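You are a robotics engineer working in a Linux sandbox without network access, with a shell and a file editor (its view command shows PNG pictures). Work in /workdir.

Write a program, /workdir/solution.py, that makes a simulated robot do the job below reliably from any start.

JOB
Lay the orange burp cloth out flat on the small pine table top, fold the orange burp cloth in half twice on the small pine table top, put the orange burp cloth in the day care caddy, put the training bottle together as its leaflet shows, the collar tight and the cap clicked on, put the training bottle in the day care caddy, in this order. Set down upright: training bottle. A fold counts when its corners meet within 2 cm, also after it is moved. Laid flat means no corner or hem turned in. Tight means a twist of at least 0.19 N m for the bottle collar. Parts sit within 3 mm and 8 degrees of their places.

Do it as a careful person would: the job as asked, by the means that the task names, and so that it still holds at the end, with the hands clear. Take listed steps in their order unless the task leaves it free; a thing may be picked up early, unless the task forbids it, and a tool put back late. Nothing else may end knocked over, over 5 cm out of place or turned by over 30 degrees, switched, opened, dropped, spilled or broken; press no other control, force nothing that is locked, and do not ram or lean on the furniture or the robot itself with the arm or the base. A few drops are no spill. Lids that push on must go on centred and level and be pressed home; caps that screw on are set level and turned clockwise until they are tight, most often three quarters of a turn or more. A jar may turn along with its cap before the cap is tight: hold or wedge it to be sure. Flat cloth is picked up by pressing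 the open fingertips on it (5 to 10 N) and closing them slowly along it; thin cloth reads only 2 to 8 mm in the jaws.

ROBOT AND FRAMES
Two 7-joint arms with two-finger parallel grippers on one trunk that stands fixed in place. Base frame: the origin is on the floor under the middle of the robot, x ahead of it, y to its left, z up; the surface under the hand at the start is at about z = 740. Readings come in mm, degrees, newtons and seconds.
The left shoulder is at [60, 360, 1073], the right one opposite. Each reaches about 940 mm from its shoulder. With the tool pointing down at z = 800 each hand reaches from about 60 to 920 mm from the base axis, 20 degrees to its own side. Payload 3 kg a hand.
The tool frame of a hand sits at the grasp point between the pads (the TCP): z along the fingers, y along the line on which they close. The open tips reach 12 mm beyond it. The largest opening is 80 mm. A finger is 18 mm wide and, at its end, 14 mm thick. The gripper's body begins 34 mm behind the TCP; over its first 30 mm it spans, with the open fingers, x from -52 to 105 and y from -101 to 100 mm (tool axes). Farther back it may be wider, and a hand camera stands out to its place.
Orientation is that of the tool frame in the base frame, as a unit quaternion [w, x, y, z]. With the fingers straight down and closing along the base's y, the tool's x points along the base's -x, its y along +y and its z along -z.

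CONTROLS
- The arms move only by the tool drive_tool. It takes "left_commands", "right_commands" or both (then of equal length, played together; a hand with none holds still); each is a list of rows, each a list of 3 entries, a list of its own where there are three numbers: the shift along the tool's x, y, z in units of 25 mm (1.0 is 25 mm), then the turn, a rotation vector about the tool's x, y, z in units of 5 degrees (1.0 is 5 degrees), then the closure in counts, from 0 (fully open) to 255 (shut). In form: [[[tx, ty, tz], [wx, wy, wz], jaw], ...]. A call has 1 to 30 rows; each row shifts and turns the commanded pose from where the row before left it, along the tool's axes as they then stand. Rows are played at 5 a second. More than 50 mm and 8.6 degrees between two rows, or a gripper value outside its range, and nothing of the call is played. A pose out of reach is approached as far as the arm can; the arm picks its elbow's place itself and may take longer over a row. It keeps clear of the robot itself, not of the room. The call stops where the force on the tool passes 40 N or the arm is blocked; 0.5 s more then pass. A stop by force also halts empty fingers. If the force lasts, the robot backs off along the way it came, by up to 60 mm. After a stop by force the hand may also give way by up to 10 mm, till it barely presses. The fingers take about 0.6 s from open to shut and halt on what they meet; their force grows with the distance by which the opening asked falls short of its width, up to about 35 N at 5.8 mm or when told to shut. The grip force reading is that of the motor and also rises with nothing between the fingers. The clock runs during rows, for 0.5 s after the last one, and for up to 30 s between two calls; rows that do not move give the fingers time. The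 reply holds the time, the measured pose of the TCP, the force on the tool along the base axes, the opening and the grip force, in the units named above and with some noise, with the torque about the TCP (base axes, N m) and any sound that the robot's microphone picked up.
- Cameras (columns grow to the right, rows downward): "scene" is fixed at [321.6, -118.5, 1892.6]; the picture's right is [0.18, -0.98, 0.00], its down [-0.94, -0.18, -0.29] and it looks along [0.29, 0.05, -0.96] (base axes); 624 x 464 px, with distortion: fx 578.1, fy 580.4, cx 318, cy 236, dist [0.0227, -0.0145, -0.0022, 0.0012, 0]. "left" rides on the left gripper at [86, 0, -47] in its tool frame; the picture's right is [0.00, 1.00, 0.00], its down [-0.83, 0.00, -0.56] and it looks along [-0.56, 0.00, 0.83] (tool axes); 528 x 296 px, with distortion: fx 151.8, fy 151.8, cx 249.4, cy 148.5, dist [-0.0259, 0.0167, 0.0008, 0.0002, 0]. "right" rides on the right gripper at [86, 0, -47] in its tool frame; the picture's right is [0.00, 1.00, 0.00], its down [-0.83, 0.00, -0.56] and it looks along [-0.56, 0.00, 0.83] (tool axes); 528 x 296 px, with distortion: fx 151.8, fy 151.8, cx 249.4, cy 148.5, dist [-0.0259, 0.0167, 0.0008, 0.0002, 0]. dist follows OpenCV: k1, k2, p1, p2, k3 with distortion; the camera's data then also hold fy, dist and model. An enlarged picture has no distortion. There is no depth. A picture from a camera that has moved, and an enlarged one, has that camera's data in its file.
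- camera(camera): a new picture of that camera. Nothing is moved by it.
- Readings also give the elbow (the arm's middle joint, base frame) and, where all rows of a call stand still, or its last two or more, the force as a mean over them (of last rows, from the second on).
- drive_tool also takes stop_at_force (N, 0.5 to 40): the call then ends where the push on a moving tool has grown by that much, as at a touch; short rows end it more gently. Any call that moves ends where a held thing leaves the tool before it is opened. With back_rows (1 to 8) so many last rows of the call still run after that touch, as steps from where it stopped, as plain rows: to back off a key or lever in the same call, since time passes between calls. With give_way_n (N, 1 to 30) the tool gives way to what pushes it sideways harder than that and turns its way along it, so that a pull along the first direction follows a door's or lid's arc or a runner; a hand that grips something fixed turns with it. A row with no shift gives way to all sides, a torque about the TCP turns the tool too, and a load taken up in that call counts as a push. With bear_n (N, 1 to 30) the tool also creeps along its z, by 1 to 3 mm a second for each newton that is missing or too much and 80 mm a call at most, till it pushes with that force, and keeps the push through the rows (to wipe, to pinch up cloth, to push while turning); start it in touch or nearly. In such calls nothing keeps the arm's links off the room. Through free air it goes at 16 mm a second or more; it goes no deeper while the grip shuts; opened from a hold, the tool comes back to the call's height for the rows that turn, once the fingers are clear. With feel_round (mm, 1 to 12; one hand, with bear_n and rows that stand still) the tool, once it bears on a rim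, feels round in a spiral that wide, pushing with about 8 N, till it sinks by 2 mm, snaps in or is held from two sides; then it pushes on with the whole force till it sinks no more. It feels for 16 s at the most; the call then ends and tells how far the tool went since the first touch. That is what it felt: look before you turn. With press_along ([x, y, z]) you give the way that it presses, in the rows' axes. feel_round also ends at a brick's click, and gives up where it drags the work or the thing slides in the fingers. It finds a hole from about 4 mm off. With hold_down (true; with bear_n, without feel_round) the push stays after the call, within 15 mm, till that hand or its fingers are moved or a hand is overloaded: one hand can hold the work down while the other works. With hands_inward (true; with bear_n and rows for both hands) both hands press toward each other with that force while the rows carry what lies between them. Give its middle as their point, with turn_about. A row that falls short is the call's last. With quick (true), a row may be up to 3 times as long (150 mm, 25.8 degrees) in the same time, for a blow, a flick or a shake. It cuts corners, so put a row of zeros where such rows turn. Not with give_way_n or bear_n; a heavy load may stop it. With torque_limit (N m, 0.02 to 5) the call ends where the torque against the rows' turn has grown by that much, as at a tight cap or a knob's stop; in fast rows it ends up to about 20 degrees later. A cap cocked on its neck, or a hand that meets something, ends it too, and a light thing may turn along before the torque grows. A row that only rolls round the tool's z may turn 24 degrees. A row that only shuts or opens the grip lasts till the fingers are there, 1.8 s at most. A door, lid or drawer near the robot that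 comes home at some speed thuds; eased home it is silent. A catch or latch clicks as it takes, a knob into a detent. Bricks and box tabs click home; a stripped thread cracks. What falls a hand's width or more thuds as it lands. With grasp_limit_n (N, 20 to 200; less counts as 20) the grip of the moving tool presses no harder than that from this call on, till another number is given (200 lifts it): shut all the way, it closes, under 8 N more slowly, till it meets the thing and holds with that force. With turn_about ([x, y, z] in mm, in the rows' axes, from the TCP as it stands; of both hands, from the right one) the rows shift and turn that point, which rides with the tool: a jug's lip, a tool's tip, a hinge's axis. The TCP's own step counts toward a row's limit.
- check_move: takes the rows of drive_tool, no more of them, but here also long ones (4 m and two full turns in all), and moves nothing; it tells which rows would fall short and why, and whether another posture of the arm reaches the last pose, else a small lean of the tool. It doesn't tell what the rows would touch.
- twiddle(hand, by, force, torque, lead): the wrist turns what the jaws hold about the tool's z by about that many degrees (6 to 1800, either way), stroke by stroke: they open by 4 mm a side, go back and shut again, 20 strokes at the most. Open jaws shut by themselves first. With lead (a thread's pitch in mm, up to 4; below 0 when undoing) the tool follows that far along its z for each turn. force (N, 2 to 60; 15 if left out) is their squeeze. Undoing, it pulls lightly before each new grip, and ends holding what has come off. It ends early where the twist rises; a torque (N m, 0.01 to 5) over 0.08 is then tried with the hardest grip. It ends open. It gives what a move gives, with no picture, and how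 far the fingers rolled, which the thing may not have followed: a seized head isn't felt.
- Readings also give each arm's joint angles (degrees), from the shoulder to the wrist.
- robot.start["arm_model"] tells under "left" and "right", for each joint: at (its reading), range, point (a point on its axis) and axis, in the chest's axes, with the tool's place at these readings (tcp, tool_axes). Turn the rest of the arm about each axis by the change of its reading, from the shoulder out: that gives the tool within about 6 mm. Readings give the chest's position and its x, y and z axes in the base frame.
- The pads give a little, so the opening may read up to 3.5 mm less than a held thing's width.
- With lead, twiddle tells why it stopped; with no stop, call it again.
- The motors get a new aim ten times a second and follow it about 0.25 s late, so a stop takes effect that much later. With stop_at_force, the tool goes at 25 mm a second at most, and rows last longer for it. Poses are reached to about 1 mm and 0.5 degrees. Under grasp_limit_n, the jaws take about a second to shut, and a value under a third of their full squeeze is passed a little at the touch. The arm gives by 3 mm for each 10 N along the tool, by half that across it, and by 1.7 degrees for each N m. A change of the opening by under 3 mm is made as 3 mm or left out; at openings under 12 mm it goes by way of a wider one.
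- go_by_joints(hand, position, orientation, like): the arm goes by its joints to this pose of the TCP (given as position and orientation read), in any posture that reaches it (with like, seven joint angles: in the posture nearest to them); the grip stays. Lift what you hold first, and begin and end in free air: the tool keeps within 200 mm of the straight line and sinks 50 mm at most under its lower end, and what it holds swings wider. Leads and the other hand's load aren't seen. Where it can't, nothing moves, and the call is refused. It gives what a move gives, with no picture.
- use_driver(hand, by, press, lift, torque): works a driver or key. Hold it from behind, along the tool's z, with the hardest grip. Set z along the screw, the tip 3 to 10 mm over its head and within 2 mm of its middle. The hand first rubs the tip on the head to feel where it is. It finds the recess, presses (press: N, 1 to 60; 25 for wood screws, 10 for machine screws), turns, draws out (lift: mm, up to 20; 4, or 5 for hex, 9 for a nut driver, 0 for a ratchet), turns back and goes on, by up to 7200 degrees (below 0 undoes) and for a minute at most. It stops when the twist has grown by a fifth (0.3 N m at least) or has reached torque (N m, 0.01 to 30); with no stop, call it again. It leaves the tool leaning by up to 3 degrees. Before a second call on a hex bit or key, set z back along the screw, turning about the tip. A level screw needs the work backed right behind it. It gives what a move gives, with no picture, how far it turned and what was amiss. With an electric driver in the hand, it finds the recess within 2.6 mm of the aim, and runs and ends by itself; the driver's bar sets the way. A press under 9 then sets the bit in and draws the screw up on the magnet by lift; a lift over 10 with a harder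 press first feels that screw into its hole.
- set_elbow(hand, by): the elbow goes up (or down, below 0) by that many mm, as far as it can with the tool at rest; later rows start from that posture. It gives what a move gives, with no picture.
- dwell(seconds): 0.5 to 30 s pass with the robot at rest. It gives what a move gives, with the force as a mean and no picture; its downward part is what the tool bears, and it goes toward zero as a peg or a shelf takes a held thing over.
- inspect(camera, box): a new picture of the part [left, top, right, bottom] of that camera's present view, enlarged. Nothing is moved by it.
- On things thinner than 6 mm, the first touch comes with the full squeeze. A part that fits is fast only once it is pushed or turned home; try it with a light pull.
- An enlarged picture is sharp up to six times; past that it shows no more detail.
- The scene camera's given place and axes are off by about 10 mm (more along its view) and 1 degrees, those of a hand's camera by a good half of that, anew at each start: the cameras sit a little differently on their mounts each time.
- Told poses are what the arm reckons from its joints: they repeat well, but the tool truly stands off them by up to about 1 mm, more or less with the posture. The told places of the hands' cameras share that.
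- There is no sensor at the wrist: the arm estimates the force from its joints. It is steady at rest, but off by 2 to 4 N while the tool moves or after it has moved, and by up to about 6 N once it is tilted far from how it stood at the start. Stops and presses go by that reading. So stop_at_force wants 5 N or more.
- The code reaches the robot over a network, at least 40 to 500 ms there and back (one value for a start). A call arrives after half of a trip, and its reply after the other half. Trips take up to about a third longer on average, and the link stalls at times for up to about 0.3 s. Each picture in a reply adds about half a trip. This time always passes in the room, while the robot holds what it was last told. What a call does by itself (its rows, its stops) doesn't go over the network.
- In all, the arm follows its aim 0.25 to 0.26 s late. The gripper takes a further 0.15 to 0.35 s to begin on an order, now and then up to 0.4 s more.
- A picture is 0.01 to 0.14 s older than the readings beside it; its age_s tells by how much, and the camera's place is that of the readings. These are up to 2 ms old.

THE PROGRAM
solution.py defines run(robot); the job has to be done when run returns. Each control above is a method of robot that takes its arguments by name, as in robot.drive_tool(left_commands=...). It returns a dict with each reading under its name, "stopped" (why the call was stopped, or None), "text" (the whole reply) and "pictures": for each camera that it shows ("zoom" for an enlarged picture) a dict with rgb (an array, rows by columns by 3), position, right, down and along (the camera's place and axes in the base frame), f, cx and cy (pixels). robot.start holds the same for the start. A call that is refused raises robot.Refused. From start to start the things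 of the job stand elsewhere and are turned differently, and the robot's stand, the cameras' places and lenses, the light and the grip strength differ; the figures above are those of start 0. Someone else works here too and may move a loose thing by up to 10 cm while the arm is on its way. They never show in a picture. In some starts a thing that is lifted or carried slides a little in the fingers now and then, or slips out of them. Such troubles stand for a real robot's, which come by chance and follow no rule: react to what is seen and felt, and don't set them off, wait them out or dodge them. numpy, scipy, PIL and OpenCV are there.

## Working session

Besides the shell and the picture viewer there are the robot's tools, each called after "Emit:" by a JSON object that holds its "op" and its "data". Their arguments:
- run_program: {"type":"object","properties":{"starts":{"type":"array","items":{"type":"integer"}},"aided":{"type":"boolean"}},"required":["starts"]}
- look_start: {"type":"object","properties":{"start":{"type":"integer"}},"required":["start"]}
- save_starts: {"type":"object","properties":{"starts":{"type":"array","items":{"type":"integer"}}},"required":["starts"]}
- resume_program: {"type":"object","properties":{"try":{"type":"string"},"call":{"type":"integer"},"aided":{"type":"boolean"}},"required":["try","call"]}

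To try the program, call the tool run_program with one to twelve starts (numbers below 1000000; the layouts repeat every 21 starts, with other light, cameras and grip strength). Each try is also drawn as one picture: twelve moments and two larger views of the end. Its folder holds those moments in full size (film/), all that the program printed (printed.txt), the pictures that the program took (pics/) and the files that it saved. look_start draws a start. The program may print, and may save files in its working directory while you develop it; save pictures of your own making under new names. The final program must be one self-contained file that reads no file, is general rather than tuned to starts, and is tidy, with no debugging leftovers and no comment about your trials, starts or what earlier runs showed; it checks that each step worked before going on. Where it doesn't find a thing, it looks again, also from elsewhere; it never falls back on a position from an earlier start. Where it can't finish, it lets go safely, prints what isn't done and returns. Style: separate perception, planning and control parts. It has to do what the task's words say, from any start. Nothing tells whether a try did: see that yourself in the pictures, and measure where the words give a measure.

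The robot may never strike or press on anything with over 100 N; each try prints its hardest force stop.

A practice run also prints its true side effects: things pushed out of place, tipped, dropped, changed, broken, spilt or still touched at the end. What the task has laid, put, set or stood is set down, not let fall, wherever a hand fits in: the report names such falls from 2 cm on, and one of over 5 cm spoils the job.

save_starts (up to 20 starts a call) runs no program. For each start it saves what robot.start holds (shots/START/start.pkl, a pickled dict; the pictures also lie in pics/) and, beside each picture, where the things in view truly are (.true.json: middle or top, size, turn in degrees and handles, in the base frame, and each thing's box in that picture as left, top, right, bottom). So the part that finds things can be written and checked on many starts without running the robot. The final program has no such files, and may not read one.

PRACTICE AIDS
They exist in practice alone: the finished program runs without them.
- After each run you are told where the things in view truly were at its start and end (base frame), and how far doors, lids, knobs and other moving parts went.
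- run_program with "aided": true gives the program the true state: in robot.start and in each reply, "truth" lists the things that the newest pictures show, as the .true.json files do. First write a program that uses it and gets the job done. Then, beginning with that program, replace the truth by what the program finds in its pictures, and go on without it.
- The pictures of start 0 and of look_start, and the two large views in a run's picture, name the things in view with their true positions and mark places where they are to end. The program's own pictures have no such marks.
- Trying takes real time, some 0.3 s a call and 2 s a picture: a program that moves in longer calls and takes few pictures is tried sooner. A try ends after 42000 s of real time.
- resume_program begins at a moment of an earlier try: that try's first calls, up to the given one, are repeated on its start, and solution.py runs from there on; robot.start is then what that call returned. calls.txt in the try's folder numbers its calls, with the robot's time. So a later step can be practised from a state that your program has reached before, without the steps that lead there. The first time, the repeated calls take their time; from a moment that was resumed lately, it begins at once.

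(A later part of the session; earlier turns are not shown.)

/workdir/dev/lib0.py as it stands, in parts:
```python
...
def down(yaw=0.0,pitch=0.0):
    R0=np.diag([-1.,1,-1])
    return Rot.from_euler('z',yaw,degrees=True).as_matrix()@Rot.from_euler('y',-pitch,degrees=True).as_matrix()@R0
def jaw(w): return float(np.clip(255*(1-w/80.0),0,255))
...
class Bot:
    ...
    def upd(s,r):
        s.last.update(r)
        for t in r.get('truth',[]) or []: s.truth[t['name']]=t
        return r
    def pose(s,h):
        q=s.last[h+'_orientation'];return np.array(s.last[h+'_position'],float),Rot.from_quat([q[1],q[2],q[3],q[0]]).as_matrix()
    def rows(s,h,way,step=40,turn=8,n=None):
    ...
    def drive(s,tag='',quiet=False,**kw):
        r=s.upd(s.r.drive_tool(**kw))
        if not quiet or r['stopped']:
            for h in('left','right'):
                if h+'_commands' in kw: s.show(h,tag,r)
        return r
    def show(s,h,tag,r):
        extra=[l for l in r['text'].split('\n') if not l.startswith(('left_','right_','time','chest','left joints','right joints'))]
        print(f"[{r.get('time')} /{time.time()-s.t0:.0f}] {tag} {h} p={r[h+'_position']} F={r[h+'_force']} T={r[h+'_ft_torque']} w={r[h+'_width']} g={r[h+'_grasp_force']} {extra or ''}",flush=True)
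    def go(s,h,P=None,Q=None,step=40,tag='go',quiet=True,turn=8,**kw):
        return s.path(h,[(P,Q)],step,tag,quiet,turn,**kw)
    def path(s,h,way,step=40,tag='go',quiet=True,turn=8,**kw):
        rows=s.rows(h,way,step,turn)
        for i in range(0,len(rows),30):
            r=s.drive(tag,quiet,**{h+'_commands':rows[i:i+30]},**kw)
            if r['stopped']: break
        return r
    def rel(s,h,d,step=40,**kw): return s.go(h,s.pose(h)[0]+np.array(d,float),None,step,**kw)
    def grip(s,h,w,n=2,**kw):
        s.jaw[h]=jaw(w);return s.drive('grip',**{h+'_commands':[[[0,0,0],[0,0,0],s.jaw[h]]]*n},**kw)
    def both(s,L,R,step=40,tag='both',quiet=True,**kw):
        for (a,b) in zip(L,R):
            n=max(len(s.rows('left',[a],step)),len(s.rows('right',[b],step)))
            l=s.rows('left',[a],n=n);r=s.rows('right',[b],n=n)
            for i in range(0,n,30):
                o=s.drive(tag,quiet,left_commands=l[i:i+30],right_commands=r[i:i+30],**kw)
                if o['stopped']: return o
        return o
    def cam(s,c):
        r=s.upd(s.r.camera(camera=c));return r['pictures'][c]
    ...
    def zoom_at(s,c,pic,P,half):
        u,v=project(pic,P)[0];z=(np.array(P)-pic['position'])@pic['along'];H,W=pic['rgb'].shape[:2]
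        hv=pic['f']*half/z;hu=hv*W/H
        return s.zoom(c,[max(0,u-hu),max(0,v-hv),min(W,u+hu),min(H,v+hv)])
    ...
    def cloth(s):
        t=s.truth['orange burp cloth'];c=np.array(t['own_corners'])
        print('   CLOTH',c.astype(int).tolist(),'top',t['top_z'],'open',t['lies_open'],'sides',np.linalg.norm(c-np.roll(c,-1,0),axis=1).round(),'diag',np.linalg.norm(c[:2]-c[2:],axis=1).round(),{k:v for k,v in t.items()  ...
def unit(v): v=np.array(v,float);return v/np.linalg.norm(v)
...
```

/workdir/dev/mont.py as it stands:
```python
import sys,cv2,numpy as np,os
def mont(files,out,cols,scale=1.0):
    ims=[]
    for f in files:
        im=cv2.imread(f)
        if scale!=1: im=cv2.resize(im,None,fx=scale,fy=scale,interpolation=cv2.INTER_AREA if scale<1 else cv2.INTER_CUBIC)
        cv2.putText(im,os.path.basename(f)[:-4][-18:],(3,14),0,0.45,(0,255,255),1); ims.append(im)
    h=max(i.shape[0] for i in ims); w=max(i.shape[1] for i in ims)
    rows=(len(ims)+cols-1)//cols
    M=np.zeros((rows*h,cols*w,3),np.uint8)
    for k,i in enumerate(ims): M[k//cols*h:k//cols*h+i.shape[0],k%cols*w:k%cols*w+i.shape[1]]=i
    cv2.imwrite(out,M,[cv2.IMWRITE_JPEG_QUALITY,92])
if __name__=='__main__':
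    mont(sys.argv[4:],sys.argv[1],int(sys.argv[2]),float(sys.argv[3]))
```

View /workdir/view/a.jpg

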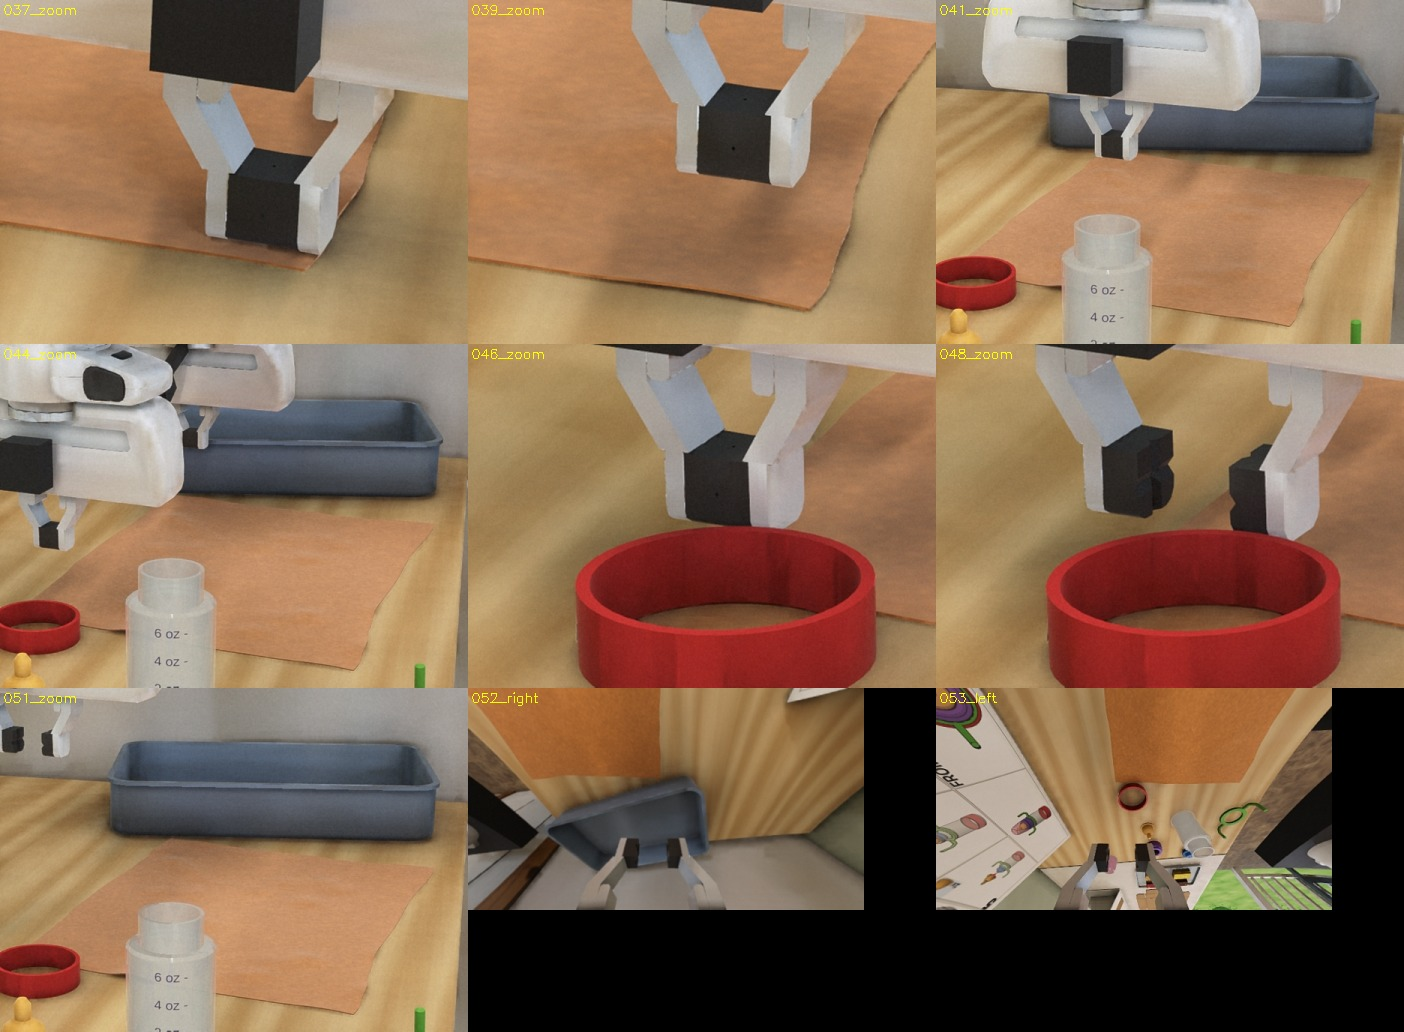

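```bash
cd /workdir; cat > solution.py <<'E'
import sys; sys.path.insert(0,'/workdir/dev')
from lib0 import *
def run(robot):
    b=Bot(robot); sc=b.cam('scene')
    c=b.cloth()[:,:2]; u=unit(c[1]-c[0]+c[2]-c[3]); v=np.array([-u[1],u[0]]); yaw=np.degrees(np.arctan2(u[1],u[0]))
    log=open('log.txt','w')
    def snap(P=None,hf=150): b.zoom_at('scene',sc,[*c.mean(0),790] if P is None else P,hf)
    def rep(h,tag,r): print(tag,r['time'],'z',r[h+'_position'][2],'F',r[h+'_force'],'w',r[h+'_width'],r[h+'_grasp_force'],(r['stopped'] or '')[:90],file=log,flush=True)
    def test(h,P,Y,W,extra,steps):
        b.jaw[h]=jaw(W)
        b.go(h,[*b.pose(h)[0][:2],830]); b.go(h,[*P,830],down(Y)); b.go(h,[*P,758],None,15)
        print('TEST',h,P,Y,W,extra,steps,file=log)
        rep(h,'touch',b.go(h,[*P,748],None,1,stop_at_force=5))
        for i in range(extra):
            rep(h,'deeper',b.drive(quiet=True,**{h+'_commands':[[[0,0,1/25],[0,0,0],jaw(W)]]+[[[0,0,0],[0,0,0],jaw(W)]]*2}))
        for w in steps:
            rep(h,'shut',b.drive(quiet=True,**{h+'_commands':[[[0,0,0],[0,0,0],jaw(x)] for x in w]}))
        b.jaw[h]=255
        rep(h,'lift',b.rel(h,[0,0,25],8)); snap(b.pose(h)[0]-[0,0,12],40)
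        b.rel(h,[0,0,-21],8); b.grip(h,W,quiet=True); b.rel(h,[0,0,70]); snap([*P,760],40)
    cm=c[3]+150*u
    test('left',c[3]+24*u-13*v,yaw+90,36,2,[[28],[20],[12],[0]])
    c=b.cloth()[:,:2]
    test('left',c[3]+130*u-12*v,yaw+90,36,3,[[0]])
    c=b.cloth()[:,:2]
    b.go('left',[500,250,1000],down(0))
    test('right',c[0]+24*u+13*v,yaw-90,36,2,[[28],[20],[12],[0]])
    c=b.cloth()[:,:2]
    test('right',c[0]+3*u+150*v,yaw,30,2,[[24,18,12,0]])
    c=b.cloth()[:,:2]
E
```

```text
(no output)
```

Emit:
{"op": "resume_program", "data": {"try": "008_start19", "call": 21, "aided": true}}

```text
start 19: the program ran to its end; ended at 112 s after 61 calls; force stops 1, the hardest at 45 N; side effects: none; picture: runs/011_start19/film.png
truly, at the start (base frame, mm): orange burp cloth middle [588.0, -46.0, 751.0], its own corners [[495.0, -147.0, 741.0], [732.0, -209.0, 746.0], [683.0, 58.0, 741.0], [444.0, 118.0, 743.0]], 60% lying open; small pine table top top [710.0, -82.0, 740.0], turned 90.0 degrees; day caddy top [570.0, -395.0, 744.0], turned -90.0 degrees; training bottle middle [528.0, 190.0, 789.0], turned -166.0 degrees; name band middle [654.0, 95.0, 749.0], turned 82.0 degrees; handle ring middle [398.0, 199.0, 757.0], turned -121.0 degrees; air vent middle [493.0, 342.0, 751.0], turned -48.0 degrees; bottle nipple middle [623.0, 209.0, 758.0], turned -128.0 degrees; bottle collar middle [608.0, 298.0, 752.0], turned 83.0 degrees; travel cap middle [765.0, 359.0, 761.0], turned 167.0 degrees; day care caddy middle [570.0, -395.0, 770.0], turned -90.0 degrees; lemon bar middle [500.0, 483.0, 754.0], turned -89.0 degrees; chocolate chip blondie middle [610.0, 483.0, 754.0], turned -93.0 degrees; small baking sheet middle [555.0, 520.0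, 746.0], turned -90.0 degrees; fudge brownie middle [500.0, 558.0, 754.0], turned -87.0 degrees; raspberry bar middle [610.0, 558.0, 754.0], turned -91.0 degrees
truly, at the end (base frame, mm): orange burp cloth middle [528.0, -99.0, 741.0], its own corners [[371.0, -263.0, 741.0], [642.0, -305.0, 741.0], [674.0, 61.0, 755.0], [411.0, 94.0, 741.0]], 97% lying open; small pine table top top [710.0, -82.0, 740.0], turned 90.0 degrees; training bottle middle [528.0, 190.0, 789.0], turned -166.0 degrees; name band middle [654.0, 95.0, 749.0], turned 82.0 degrees; handle ring middle [398.0, 199.0, 757.0], turned -121.0 degrees; air vent middle [493.0, 342.0, 751.0], turned -48.0 degrees; bottle nipple middle [623.0, 209.0, 758.0], turned -128.0 degrees; bottle collar middle [608.0, 298.0, 752.0], turned 83.0 degrees; travel cap middle [765.0, 359.0, 761.0], turned 167.0 degrees; lemon bar middle [500.0, 483.0, 754.0], turned -89.0 degrees; chocolate chip blondie middle [610.0, 483.0, 754.0], turned -93.0 degrees; day care caddy middle [563.0, -435.0, 770.0], turned -79.0 degrees; small baking sheet middle [555.0, 520.0, 746.0], turned -90.0 degrees; raspberry bar middle [610.0, 558.0, 754.0], turned -91.0 degrees
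   CLOTH [[381, -273, 741], [651, -310, 741], [686, 55, 741], [420, 97, 741]] top 746.0 open 0.97 sides [273. 367. 269. 372.] diag [448. 468.] {}
[33.4 /10] go left p=[442.1, 79.9, 754.2] F=[-0.1, 1.6, 2.8] T=[-0.41, 0.05, -0.04] w=36.0 g=0.1 ["stopped in row 8 (left hand): the force on the tool changed by as much as was asked; the commanded pose now lies on the row's line, as far along as the tool got"]
   CLOTH [[379, -269, 741], [648, -303, 741], [681, 58, 741], [410, 91, 741]] top 757.0 open 0.96 sides [271. 363. 273. 361.] diag [445. 460.] {}
[53.4 /55] go left p=[537.1, 60.7, 754.4] F=[-0.1, 1.5, 1.6] T=[-0.32, -0.03, 0.1] w=33.5 g=0.2 ["stopped in row 6 (left hand): the force on the tool changed by as much as was asked; the commanded pose now lies on the row's line, as far along as the tool got"]
   CLOTH [[379, -269, 741], [648, -303, 741], [673, 61, 755], [415, 98, 741]] top 755.0 open 0.96 sides [271. 365. 261. 369.] diag [442. 464.] {}
[79.8 /109] go right p=[404.7, -260.0, 753.7] F=[-0.1, -1.1, -0.2] T=[0.13, -0.03, 0.1] w=36.0 g=0.0 ["stopped in row 6 (right hand): the force on the tool changed by as much as was asked; the commanded pose now lies on the row's line, as far along as the tool got"]
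[82.3 /116]  right p=[404.9, -259.8, 753.7] F=[-0.9, -1.4, -0.1] T=[0.18, -0.12, 0.19] w=36.0 g=0.1 ['stops so far: 1, the hardest at 45 N', 'stopped in row 3 (right hand): the force on the tool passed its limit at 45 N (the readings are from after the stop); the commanded pose is now the measured one']
   CLOTH [[374, -269, 741], [644, -305, 741], [674, 61, 755], [415, 98, 741]] top 755.0 open 0.97 sides [272. 367. 262. 369.] diag [446. 464.] {}
[101.7 /148] go right p=[398.9, -120.2, 753.8] F=[-0.7, -1.0, -0.4] T=[0.04, -0.16, 0.14] w=30.0 g=0.1 ['stops so far: 1, the hardest at 45 N', "stopped in row 8 (right hand): the force on the tool changed by as much as was asked; the commanded pose now lies on the row's line, as far along as the tool got"]
   CLOTH [[371, -263, 741], [642, -305, 741], [674, 61, 755], [411, 94, 741]] top 755.0 open 0.97 sides [274. 368. 265. 359.] diag [444. 461.] {}
```

```bash
cd /workdir; d=$(ls -d runs/* | tail -1); echo $d; cat $d/log.txt; python3 dev/mont.py view/a.jpg 4 0.7 $(ls $d/pics/*.png | tail -8)
```

```text
runs/011_start19
TEST left [441.85  80.64] 81.6156502278027 36 2 [[28], [20], [12], [0]]
touch 33.4 z 754.2 F [-0.1, 1.6, 2.8] w 36.0 0.1 stopped in row 8 (left hand): the force on the tool changed by as much as was asked; the c
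deeper 34.6 z 754.1 F [0.0, 0.9, 5.0] w 36.0 0.0 
deeper 35.9 z 754.0 F [-0.4, -0.8, 6.9] w 36.0 0.0 
shut 37.4 z 754.0 F [-1.1, -0.5, 6.8] w 26.5 1.4 
shut 38.4 z 754.1 F [0.4, 0.7, 5.6] w 18.8 1.8 
shut 40.5 z 754.1 F [0.5, -1.3, 7.0] w 10.2 1.5 
shut 42.1 z 754.2 F [-0.6, 1.1, 6.1] w 1.5 35.8 
lift 43.5 z 777.1 F [0.5, -0.6, 0.9] w 1.5 36.3 
TEST left [536.86  60.17] 81.6156502278027 36 3 [[0]]
touch 53.4 z 754.4 F [-0.1, 1.5, 1.6] w 33.5 0.2 stopped in row 6 (left hand): the force on the tool changed by as much as was asked; the c
deeper 54.6 z 754.2 F [0.3, 0.4, 4.1] w 36.5 0.0 
deeper 55.8 z 754.1 F [-0.4, 1.3, 6.5] w 36.5 0.0 
deeper 57.1 z 754.1 F [-1.2, 1.9, 8.5] w 36.5 0.0 
shut 62.8 z 754.0 F [1.0, 0.3, 8.4] w 0.0 11.3 
lift 64.3 z 775.6 F [-0.2, 0.3, 1.2] w 0.0 11.7 
TEST right [ 404.64 -259.64] -98.3843497721973 36 2 [[28], [20], [12], [0]]
touch 79.8 z 753.7 F [-0.1, -1.1, -0.2] w 36.0 0.0 stopped in row 6 (right hand): the force on the tool changed by as much as was asked; the 
deeper 81.0 z 753.5 F [-1.7, -2.1, 7.7] w 36.0 0.0 
deeper 82.3 z 753.7 F [-0.9, -1.4, -0.1] w 36.0 0.1 stopped in row 3 (right hand): the force on the tool passed its limit at 45 N (the reading
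shut 83.9 z 753.9 F [-0.7, -1.1, -0.5] w 29.0 0.1 
shut 84.7 z 753.8 F [-0.9, -1.2, -0.1] w 19.0 0.9 
shut 86.3 z 753.8 F [-0.8, -1.1, -0.4] w 12.0 0.0 
shut 87.9 z 753.8 F [-0.8, -0.9, 0.5] w 0.0 27.6 
lift 89.4 z 777.6 F [-1.0, -0.6, -0.4] w 0.0 28.2 
TEST right [ 398.84 -121.04] -8.384349772197293 30 2 [[24, 18, 12, 0]]
touch 101.7 z 753.8 F [-0.7, -1.0, -0.4] w 30.0 0.1 stopped in row 8 (right hand): the force on the tool changed by as much as was asked; the 
deeper 102.9 z 753.6 F [-0.8, -1.5, 2.3] w 30.0 0.0 
deeper 104.2 z 753.6 F [0.1, -1.2, 0.7] w 30.0 0.1 
shut 106.3 z 753.6 F [-0.1, -0.1, 2.3] w 0.0 27.9 
lift 107.8 z 776.2 F [0.8, -1.3, -1.7] w 0.0 28.4 
```

View /workdir/view/a.jpg

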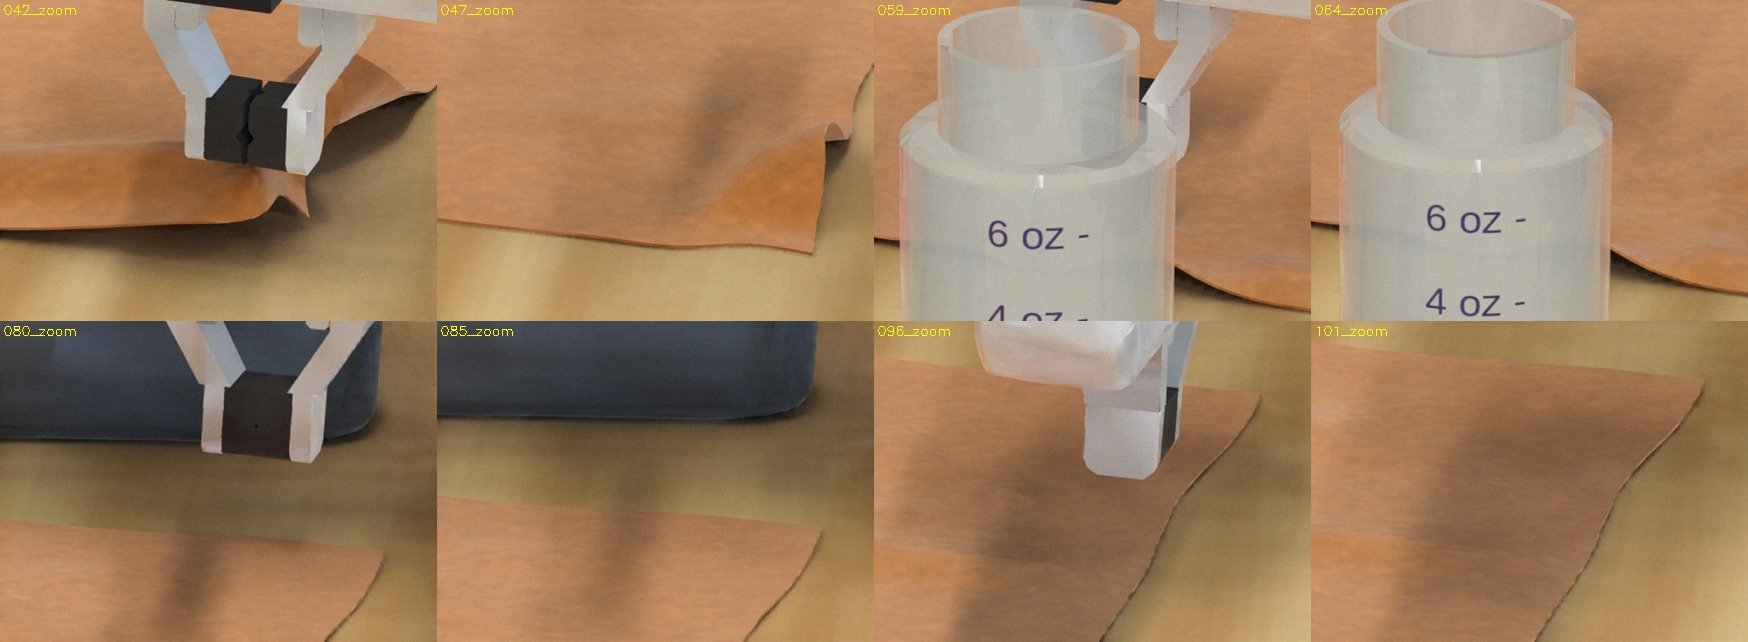

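```bash
cd /workdir; cat > solution.py <<'E'
import sys; sys.path.insert(0,'/workdir/dev')
from lib0 import *
def run(robot):
    b=Bot(robot)
    log=open('log.txt','w')
    def rep(h,tag,r): print(tag,r['time'],'z',r[h+'_position'][2],'F',r[h+'_force'],'w',r[h+'_width'],r[h+'_joint angles'] if tag=='touch' else '',(r['stopped'] or '')[:90] if tag!='touch' else '',file=log,flush=True)
    def test(h,P,Y,W):
        b.jaw[h]=jaw(W)
        b.go(h,[*b.pose(h)[0][:2],800]); b.go(h,[*P,800],down(Y)); b.go(h,[*P,758],None,15)
        print('TEST',h,P,Y,W,file=log)
        rep(h,'touch',b.drive(quiet=True,**{h+'_commands':[[[0,0,1/25],[0,0,0],jaw(W)]]*10},stop_at_force=5))
        for i in range(3):
            rep(h,'deeper',b.drive(quiet=True,**{h+'_commands':[[[0,0,1/25],[0,0,0],jaw(W)]]+[[[0,0,0],[0,0,0],jaw(W)]]*3}))
        rep(h,'dwell',b.upd(robot.dwell(seconds=1)))
    b.go('left',[500,250,1000],down(0))
    test('right',[405,-260],-90,0)
    test('right',[440,-240],-90,36)
    test('right',[440,-140],-90,36)
    test('right',[600,-200],-90,36)
    test('right',[740,-200],-90,36)
    test('right',[440,-240],0,36)
    b.rel('right',[0,0,100])
E
cat > dev/quiet.txt <<'E'
E
```

```text
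(no output)
```

Emit:
{"op": "resume_program", "data": {"try": "008_start19", "call": 21}}

```text
start 19: the program ran to its end; ended at 103 s after 50 calls; force stops 3, the hardest at 55 N; side effects: none; picture: runs/012_start19/film.png
truly, at the start (base frame, mm): orange burp cloth middle [588.0, -46.0, 751.0], its own corners [[495.0, -147.0, 741.0], [732.0, -209.0, 746.0], [683.0, 58.0, 741.0], [444.0, 118.0, 743.0]], 60% lying open; small pine table top top [710.0, -82.0, 740.0], turned 90.0 degrees; day caddy top [570.0, -395.0, 744.0], turned -90.0 degrees; training bottle middle [528.0, 190.0, 789.0], turned -166.0 degrees; name band middle [654.0, 95.0, 749.0], turned 82.0 degrees; handle ring middle [398.0, 199.0, 757.0], turned -121.0 degrees; air vent middle [493.0, 342.0, 751.0], turned -48.0 degrees; bottle nipple middle [623.0, 209.0, 758.0], turned -128.0 degrees; bottle collar middle [608.0, 298.0, 752.0], turned 83.0 degrees; travel cap middle [765.0, 359.0, 761.0], turned 167.0 degrees; day care caddy middle [570.0, -395.0, 770.0], turned -90.0 degrees; lemon bar middle [500.0, 483.0, 754.0], turned -89.0 degrees; chocolate chip blondie middle [610.0, 483.0, 754.0], turned -93.0 degrees; small baking sheet middle [555.0, 520.0, 746.0], turned -90.0 degrees; fudge brownie middle [500.0, 558.0, 754.0], turned -87.0 degrees; raspberry bar middle [610.0, 558.0, 754.0], turned -91.0 degrees
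truly, at the end (base frame, mm): orange burp cloth middle [537.0, -105.0, 741.0], its own corners [[381.0, -272.0, 741.0], [651.0, -310.0, 741.0], [686.0, 55.0, 741.0], [420.0, 97.0, 741.0]], 97% lying open; small pine table top top [710.0, -82.0, 740.0], turned 90.0 degrees; day caddy top [563.0, -435.0, 744.0], turned -79.0 degrees; training bottle middle [528.0, 190.0, 789.0], turned -166.0 degrees; name band middle [654.0, 95.0, 749.0], turned 82.0 degrees; handle ring middle [398.0, 199.0, 757.0], turned -121.0 degrees; air vent middle [493.0, 342.0, 751.0], turned -48.0 degrees; bottle nipple middle [623.0, 209.0, 758.0], turned -128.0 degrees; bottle collar middle [608.0, 298.0, 752.0], turned 83.0 degrees; travel cap middle [765.0, 359.0, 761.0], turned 167.0 degrees; day care caddy middle [563.0, -435.0, 770.0], turned -79.0 degrees; lemon bar middle [500.0, 483.0, 754.0], turned -89.0 degrees; chocolate chip blondie middle [610.0, 483.0, 754.0], turned -93.0 degrees; small baking sheet middle [555.0, 520.0, 746.0], turned -90.0 degrees; raspberry bar middle [610.0, 558.0, 754.0], turned -91.0 degrees
ded pose now lies on the row's line, as far along as the tool got"]
[36.4 /18]  right p=[405.7, -260.5, 753.7] F=[-1.0, -1.4, -0.4] T=[0.18, -0.12, 0.15] w=0.0 g=28.4 ['stops so far: 1, the hardest at 55 N', 'stopped in row 4 (right hand): the force on the tool passed its limit at 55 N (the readings are from after the stop); the commanded pose is now the measured one']
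[39.0 /25]  right p=[405.8, -260.2, 753.9] F=[0.6, -0.2, -0.7] T=[0.05, -0.01, 0.16] w=0.0 g=27.6 ['stops so far: 2, the hardest at 55 N', 'stopped in row 3 (right hand): the force on the tool passed its limit at 48 N (the readings are from after the stop); the commanded pose is now the measured one']
[46.4 /37]  right p=[440.1, -239.3, 753.4] F=[-0.5, -0.3, -0.8] T=[-0.02, -0.03, 0.12] w=36.0 g=0.1 ['stops so far: 2, the hardest at 55 N', "stopped in row 7 (right hand): the force on the tool changed by as much as was asked; the commanded pose now lies on the row's line, as far along as the tool got"]
[50.1 /48]  right p=[440.3, -239.3, 753.1] F=[-3.8, -1.3, 12.1] T=[-0.04, 0.07, 0.07] w=36.2 g=1.1 ['stops so far: 3, the hardest at 55 N', 'stopped in row 1 (right hand): the force on the tool passed its limit at 47 N (the readings are from after the stop); the commanded pose is now the measured one']
[57.5 /60]  right p=[441.0, -139.3, 753.6] F=[0.2, -0.8, -0.5] T=[0.13, 0.0, 0.05] w=36.0 g=0.0 ['stops so far: 3, the hardest at 55 N', "stopped in row 8 (right hand): the force on the tool changed by as much as was asked; the commanded pose now lies on the row's line, as far along as the tool got"]
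[69.6 /85]  right p=[599.9, -200.0, 753.6] F=[0.1, -2.1, 0.7] T=[0.26, -0.01, 0.09] w=36.0 g=0.0 ['stops so far: 3, the hardest at 55 N', "stopped in row 8 (right hand): the force on the tool changed by as much as was asked; the commanded pose now lies on the row's line, as far along as the tool got"]
[81.8 /106]  right p=[740.7, -200.4, 752.3] F=[0.0, -1.7, -0.1] T=[0.21, -0.06, 0.15] w=36.0 g=0.1 ['stops so far: 3, the hardest at 55 N', "stopped in row 9 (right hand): the force on the tool changed by as much as was asked; the commanded pose now lies on the row's line, as far along as the tool got"]
[95.4 /120]  right p=[440.4, -239.5, 753.4] F=[-2.3, 0.1, 0.0] T=[-0.05, -0.34, 0.09] w=36.0 g=0.0 ['stops so far: 3, the hardest at 55 N', "stopped in row 7 (right hand): the force on the tool changed by as much as was asked; the commanded pose now lies on the row's line, as far along as the tool got"]
```

```bash
cd /workdir; d=$(ls -d runs/* | tail -1); echo $d; cat $d/log.txt
```

```text
runs/012_start19
TEST right [405, -260] -90 0
touch 33.9 z 753.6 F [-0.5, -0.1, 1.2] w 0.0 [17.6, 19.5, 0.1, 159.7, 6.8, 0.6, 100.7] 
deeper 36.4 z 753.7 F [-1.0, -1.4, -0.4] w 0.0  stopped in row 4 (right hand): the force on the tool passed its limit at 55 N (the reading
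deeper 37.9 z 753.7 F [-0.7, -0.8, 1.4] w 0.0  
deeper 39.0 z 753.9 F [0.6, -0.2, -0.7] w 0.0  stopped in row 3 (right hand): the force on the tool passed its limit at 48 N (the reading
dwell 40.6 z 753.6 F [-0.6, -0.8, 1.3] w 0.0  
TEST right [440, -240] -90 36
touch 46.4 z 753.4 F [-0.5, -0.3, -0.8] w 36.0 [22.5, 22.0, -2.4, 152.8, 11.2, 5.2, 98.9] 
deeper 47.9 z 753.1 F [-1.7, -1.5, 8.7] w 36.0  
deeper 49.5 z 753.2 F [0.7, -0.2, 0.3] w 36.0  
deeper 50.1 z 753.1 F [-3.8, -1.3, 12.1] w 36.2  stopped in row 1 (right hand): the force on the tool passed its limit at 47 N (the reading
dwell 51.7 z 753.3 F [0.1, -0.7, 0.8] w 36.0  
TEST right [440, -140] -90 36
touch 57.5 z 753.6 F [0.2, -0.8, -0.5] w 36.0 [45.2, 25.5, -10.4, 144.6, 23.9, 11.5, 102.1] 
deeper 58.9 z 753.5 F [0.0, -1.3, 1.6] w 36.0  
deeper 60.4 z 753.5 F [1.1, -0.8, 3.9] w 36.0  
deeper 61.8 z 753.4 F [-1.7, -1.8, 7.2] w 36.0  
dwell 63.4 z 753.4 F [-1.4, -1.7, 7.4] w 36.0  
TEST right [600, -200] -90 36
touch 69.6 z 753.6 F [0.1, -2.1, 0.7] w 36.0 [33.4, 36.9, -14.9, 121.1, 22.1, 24.3, 91.3] 
deeper 71.0 z 753.5 F [0.0, -2.1, 2.6] w 36.0  
deeper 72.5 z 753.5 F [-0.9, -2.4, 5.1] w 36.0  
deeper 73.9 z 753.4 F [-1.8, -2.6, 7.3] w 36.0  
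dwell 75.6 z 753.4 F [-1.6, -2.5, 7.4] w 36.0  
TEST right [740, -200] -90 36
touch 81.8 z 752.3 F [0.0, -1.7, -0.1] w 36.0 [26.6, 54.1, -15.8, 86.9, 19.4, 41.7, 92.1] 
deeper 83.2 z 752.3 F [-0.3, -1.8, 2.4] w 36.0  
deeper 84.7 z 752.3 F [-1.1, -1.8, 4.2] w 36.0  
deeper 86.1 z 752.3 F [-2.5, -2.3, 6.0] w 36.0  
dwell 87.7 z 752.3 F [-2.4, -2.1, 6.4] w 36.0  
TEST right [440, -240] 0 36
touch 95.4 z 753.4 F [-2.3, 0.1, 0.0] w 36.0 [18.5, 21.9, -0.6, 152.9, 1.4, 5.2, 16.8] 
deeper 96.8 z 753.3 F [-2.2, -0.1, 1.3] w 36.0  
deeper 98.3 z 753.3 F [-1.1, -0.9, 2.4] w 36.0  
deeper 99.7 z 753.3 F [-0.1, -1.2, 1.8] w 36.0  
dwell 101.4 z 753.3 F [-0.1, -0.1, 3.0] w 36.0  
```

```bash
cd /workdir; cat >> dev/lib0.py <<'E'
import builtins
_log=None
def print(*a,flush=True,**k):
    global _log
    if _log is None: _log=open('log.txt','a')
    builtins.print(*a,file=_log,flush=True)
def _show(s,h,tag,r):
    extra=[l[:70] for l in r['text'].split('\n') if not l.startswith(('left_','right_','time','chest','left joints','right joints','stops so far'))]
    print(f"[{r.get('time')}/{time.time()-s.t0:.0f}] {tag} {h} {r[h+'_position']} F={r[h+'_force']} w={r[h+'_width']} g={r[h+'_grasp_force']} {extra or ''}")
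Bot.show=_show
def _touch(s,hs,z0,extra=2.5):
    for h in hs:
        s.go(h,[*s.pose(h)[0][:2],z0],None,15)
        s.drive('touch',**{h+'_commands':[[[0,0,1.5/25],[0,0,0],s.jaw[h]]]*16},stop_at_force=5)
    s.drive('press',**{h+'_commands':[[[0,0,extra/25],[0,0,0],s.jaw[h]]]+[[[0,0,0],[0,0,0],s.jaw[h]]]*2 for h in hs})
Bot.touch=_touch
def _pinch(s,hs,W,z0=760,extra=2.5,dw=8):
    s.touch(hs,z0,extra)
    ws=list(np.arange(W-dw,9,-dw))+[0]
    for w in ws:
        for h in hs: s.jaw[h]=jaw(w)
        s.drive('shut%d'%w,quiet=w>0,**{h+'_commands':[[[0,0,0],[0,0,0],s.jaw[h]]] for h in hs})
Bot.pinch=_pinch
E
cat > solution.py <<'E'
import sys; sys.path.insert(0,'/workdir/dev')
from lib0 import *
def run(robot):
    b=Bot(robot); sc=robot.start['pictures']['scene']
    c=b.cloth()[:,:2]
    T=np.array([[470,-246],[740,-246],[740,126],[470,126.]])
    def snap(P=None,hf=130): b.zoom_at('scene',sc,[*T.mean(0),780] if P is None else P,hf); return b.cloth()[:,:2]
    d=unit(c[2]-c[0]); D=unit(T[2]-T[0])
    Y={'left':90,'right':-90}
    b.jaw={'left':255,'right':255}
    for z in (950,790): b.both([([*(c[2]-28*d),z],down(90))],[([*(c[0]+28*d),z],down(-90))])
    b.touch(['left','right'],762,1.5)
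    pl,pr=b.pose('left')[0],b.pose('right')[0]
    n=25
    b.multi({'left':[(pl+(np.array([*(T[2]-28*D),pl[2]])-pl)*(i+1)/n,None) for i in range(n)],'right':[(pr+(np.array([*(T[0]+28*D),pr[2]])-pr)*(i+1)/n,None) for i in range(n)]},quiet=False,bear_n=5)
    b.both([(b.pose('left')[0]+[0,0,150],None)],[(b.pose('right')[0]+[0,0,150],None)]); c=snap()
    u=unit(c[1]-c[0]+c[2]-c[3]); v=np.array([-u[1],u[0]]); yaw=np.degrees(np.arctan2(u[1],u[0]))
    W=36; a=6+W/2; s=13
    P={'right':c[1]-a*u+s*v,'left':c[2]-a*u-s*v}; G={'right':c[0]+a*u+s*v,'left':c[3]+a*u-s*v}; Y={'right':yaw-90,'left':yaw+90}
    b.jaw={'left':jaw(W),'right':jaw(W)}
    for z in (900,775): b.both([([*P['left'],z],down(Y['left']))],[([*P['right'],z],down(Y['right']))],step=25)
    b.pinch(['left','right'],W)
    snap([*P['left'],760],40)
    p0={h:b.pose(h)[0] for h in P}
    def arc(h,t): return np.array([*((G[h]-P[h])*(1-np.cos(t))/2),np.sin(t)*95+10*t/np.pi])
    TT=np.linspace(0,np.pi,25)
    for seg in (TT[1:3],TT[3:13],TT[13:21],TT[21:]):
        b.multi({h:[(p0[h]+arc(h,t),down(Y[h])) for t in seg] for h in P},quiet=False); snap(*((b.pose('left')[0]-[0,0,10],40) if len(seg)<5 else ()))
    b.multi({h:[(None,None)]*2 for h in P},[40,40],quiet=False)
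    snap(b.pose('left')[0]-[0,0,10],40)
    b.both([(b.pose('left')[0]+[0,0,150],None)],[(b.pose('right')[0]+[0,0,150],None)]); snap()
    b.cam('right');b.cam('left')
E
```

```text
(no output)
```

Emit:
{"op": "run_program", "data": {"starts": [15], "aided": true}}

```text
start 15: the program ran to its end; ended at 50 s after 36 calls; force stops 0; side effects: none; picture: runs/013_start15/film.png
truly, at the start (base frame, mm): orange burp cloth middle [606.0, -102.0, 751.0], its own corners [[505.0, -196.0, 741.0], [737.0, -275.0, 746.0], [709.0, -6.0, 741.0], [475.0, 71.0, 742.0]], 59% lying open; small pine table top top [760.0, -82.0, 740.0], turned 90.0 degrees; day caddy top [620.0, -395.0, 744.0], turned -90.0 degrees; training bottle middle [621.0, 231.0, 789.0], turned 8.0 degrees; name band middle [774.0, 111.0, 749.0], turned 20.0 degrees; handle ring middle [487.0, 285.0, 757.0], turned -90.0 degrees; air vent middle [473.0, 146.0, 751.0], turned 128.0 degrees; bottle nipple middle [608.0, 148.0, 758.0], turned 151.0 degrees; bottle collar middle [636.0, 323.0, 752.0], turned -114.0 degrees; travel cap middle [807.0, 231.0, 761.0], turned -62.0 degrees; day care caddy middle [620.0, -395.0, 770.0], turned -90.0 degrees; lemon bar middle [550.0, 483.0, 754.0], turned -89.0 degrees; chocolate chip blondie middle [660.0, 483.0, 754.0], turned -93.0 degrees; small baking sheet middle [605.0, 520.0, 746.0], turned -90.0 degrees; fudge brownie middle [550.0, 558.0, 754.0], turned -87.0 degrees; raspberry bar middle [660.0, 558.0, 754.0], turned -91.0 degrees
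truly, at the end (base frame, mm): orange burp cloth middle [618.0, -65.0, 741.0], its own corners [[490.0, -256.0, 741.0], [760.0, -249.0, 741.0], [738.0, 123.0, 741.0], [465.0, 111.0, 741.0]], 97% lying open; small pine table top top [760.0, -82.0, 740.0], turned 90.0 degrees; day caddy top [620.0, -395.0, 744.0], turned -90.0 degrees; training bottle middle [621.0, 231.0, 789.0], turned 8.0 degrees; name band middle [772.0, 112.0, 749.0], turned 20.0 degrees; handle ring middle [487.0, 285.0, 757.0], turned -90.0 degrees; air vent middle [473.0, 146.0, 751.0], turned 128.0 degrees; bottle nipple middle [608.0, 148.0, 758.0], turned 151.0 degrees; bottle collar middle [636.0, 323.0, 752.0], turned -114.0 degrees; travel cap middle [807.0, 231.0, 761.0], turned -62.0 degrees; day care caddy middle [620.0, -395.0, 770.0], turned -90.0 degrees; lemon bar middle [550.0, 483.0, 754.0], turned -89.0 degrees
```

```bash
cd /workdir; d=$(ls -d runs/* | tail -1); echo $d; cat $d/log.txt; python3 dev/mont.py view/a.jpg 4 0.72 $(ls $d/pics/*.png | grep -v 000_| head -8)
```

```text
runs/013_start15
   CLOTH [[505, -196, 741], [737, -275, 746], [709, -6, 741], [475, 71, 742]] top 776.0 open 0.59 sides [245. 270. 246. 269.] diag [279. 434.] {}
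[9.4/10] touch left [687.8, -27.4, 753.5] F=[0.2, -0.4, 1.1] w=0.0 g=33.3 ['stopped in row 8 (left hand): the force on the tool changed by as much']
[12.7/17] touch right [525.4, -177.3, 753.8] F=[-1.0, -0.8, 1.5] w=0.0 g=33.1 ['stopped in row 8 (right hand): the force on the tool changed by as muc']
[13.9/21] press left [687.7, -27.4, 753.4] F=[0.2, -0.5, 2.5] w=0.0 g=32.9 
[13.9/21] press right [525.3, -177.3, 753.6] F=[-2.0, -1.0, 5.8] w=0.0 g=32.9 
[19.5/40] multi left [722.4, 101.7, 753.1] F=[-0.2, -1.3, 3.4] w=0.0 g=33.0 
[19.5/40] multi right [488.1, -221.8, 753.6] F=[-0.5, 2.5, 4.4] w=0.0 g=32.4 
   CLOTH [[470, -242, 741], [747, -252, 741], [740, 121, 741], [464, 119, 741]] top 749.0 open 0.97 sides [277. 373. 276. 361.] diag [452. 467.] {}
[27.9/51] touch left [716.7, 108.4, 769.5] F=[-1.0, 0.8, 2.9] w=36.1 g=0.1 ['stopped in row 3 (left hand): the force on the tool changed by as much']
[30.8/58] touch right [723.3, -237.5, 754.0] F=[0.7, 0.6, 1.5] w=36.1 g=0.0 ['stopped in row 6 (right hand): the force on the tool changed by as muc']
[32.0/61] press left [715.6, 108.6, 769.9] F=[-0.5, 1.0, 3.9] w=36.1 g=0.6 
[32.0/61] press right [723.6, -237.5, 753.7] F=[-0.5, 0.3, 6.4] w=36.1 g=0.5 
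[37.6/78] shut0 left [714.9, 108.3, 767.8] F=[-1.1, 0.5, 1.0] w=0.0 g=33.4 
[37.6/78] shut0 right [723.4, -237.4, 754.0] F=[-0.5, 1.4, 5.0] w=0.0 g=33.1 
   CLOTH [[490, -256, 741], [754, -251, 741], [738, 123, 741], [465, 111, 741]] top 745.0 open 0.97 sides [264. 374. 273. 368.] diag [453. 463.] {}
[38.8/82] multi left [711.4, 108.6, 792.2] F=[-0.2, 1.1, 0.6] w=0.0 g=34.1 
[38.8/82] multi right [719.3, -237.5, 776.8] F=[-1.5, 1.8, -2.8] w=0.0 g=33.1 
   CLOTH [[490, -256, 741], [760, -249, 741], [738, 123, 741], [465, 111, 741]] top 745.0 open 0.97 sides [270. 373. 273. 368.] diag [453. 465.] {}
[41.6/85] multi left [600.5, 106.4, 868.1] F=[-0.1, 1.3, 0.0] w=0.0 g=33.1 
[41.6/85] multi right [609.8, -233.0, 854.1] F=[0.4, 1.1, -1.0] w=0.0 g=32.9 
   CLOTH [[490, -256, 741], [760, -249, 741], [738, 123, 741], [465, 111, 741]] top 745.0 open 0.97 sides [270. 373. 273. 368.] diag [453. 465.] {}
[44.0/88] multi left [502.1, 105.4, 822.9] F=[-0.1, 0.3, 0.9] w=0.0 g=32.8 
[44.0/88] multi right [509.0, -228.6, 810.3] F=[0.1, -0.4, 0.7] w=0.0 g=33.6 
   CLOTH [[490, -256, 741], [760, -249, 741], [738, 123, 741], [465, 111, 741]] top 745.0 open 0.97 sides [270. 373. 273. 368.] diag [453. 465.] {}
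[45.6/90] multi left [487.6, 105.6, 778.2] F=[-0.8, 0.2, 1.0] w=0.0 g=33.6 
[45.6/90] multi right [494.5, -228.3, 763.7] F=[0.3, 0.0, 0.3] w=0.0 g=33.8 
   CLOTH [[490, -256, 741], [760, -249, 741], [738, 123, 741], [465, 111, 741]] top 745.0 open 0.97 sides [270. 373. 273. 368.] diag [453. 465.] {}
[47.4/92] multi left [486.8, 105.4, 778.2] F=[-0.6, 0.3, 0.9] w=40.0 g=0.1 
[47.4/92] multi right [494.5, -228.2, 763.4] F=[-0.2, -0.2, 0.2] w=40.0 g=0.0 
   CLOTH [[490, -256, 741], [760, -249, 741], [738, 123, 741], [465, 111, 741]] top 745.0 open 0.97 sides [270. 373. 273. 368.] diag [453. 465.] {}
   CLOTH [[490, -256, 741], [760, -249, 741], [738, 123, 741], [465, 111, 741]] top 745.0 open 0.97 sides [270. 373. 273. 368.] diag [453. 465.] {}
```

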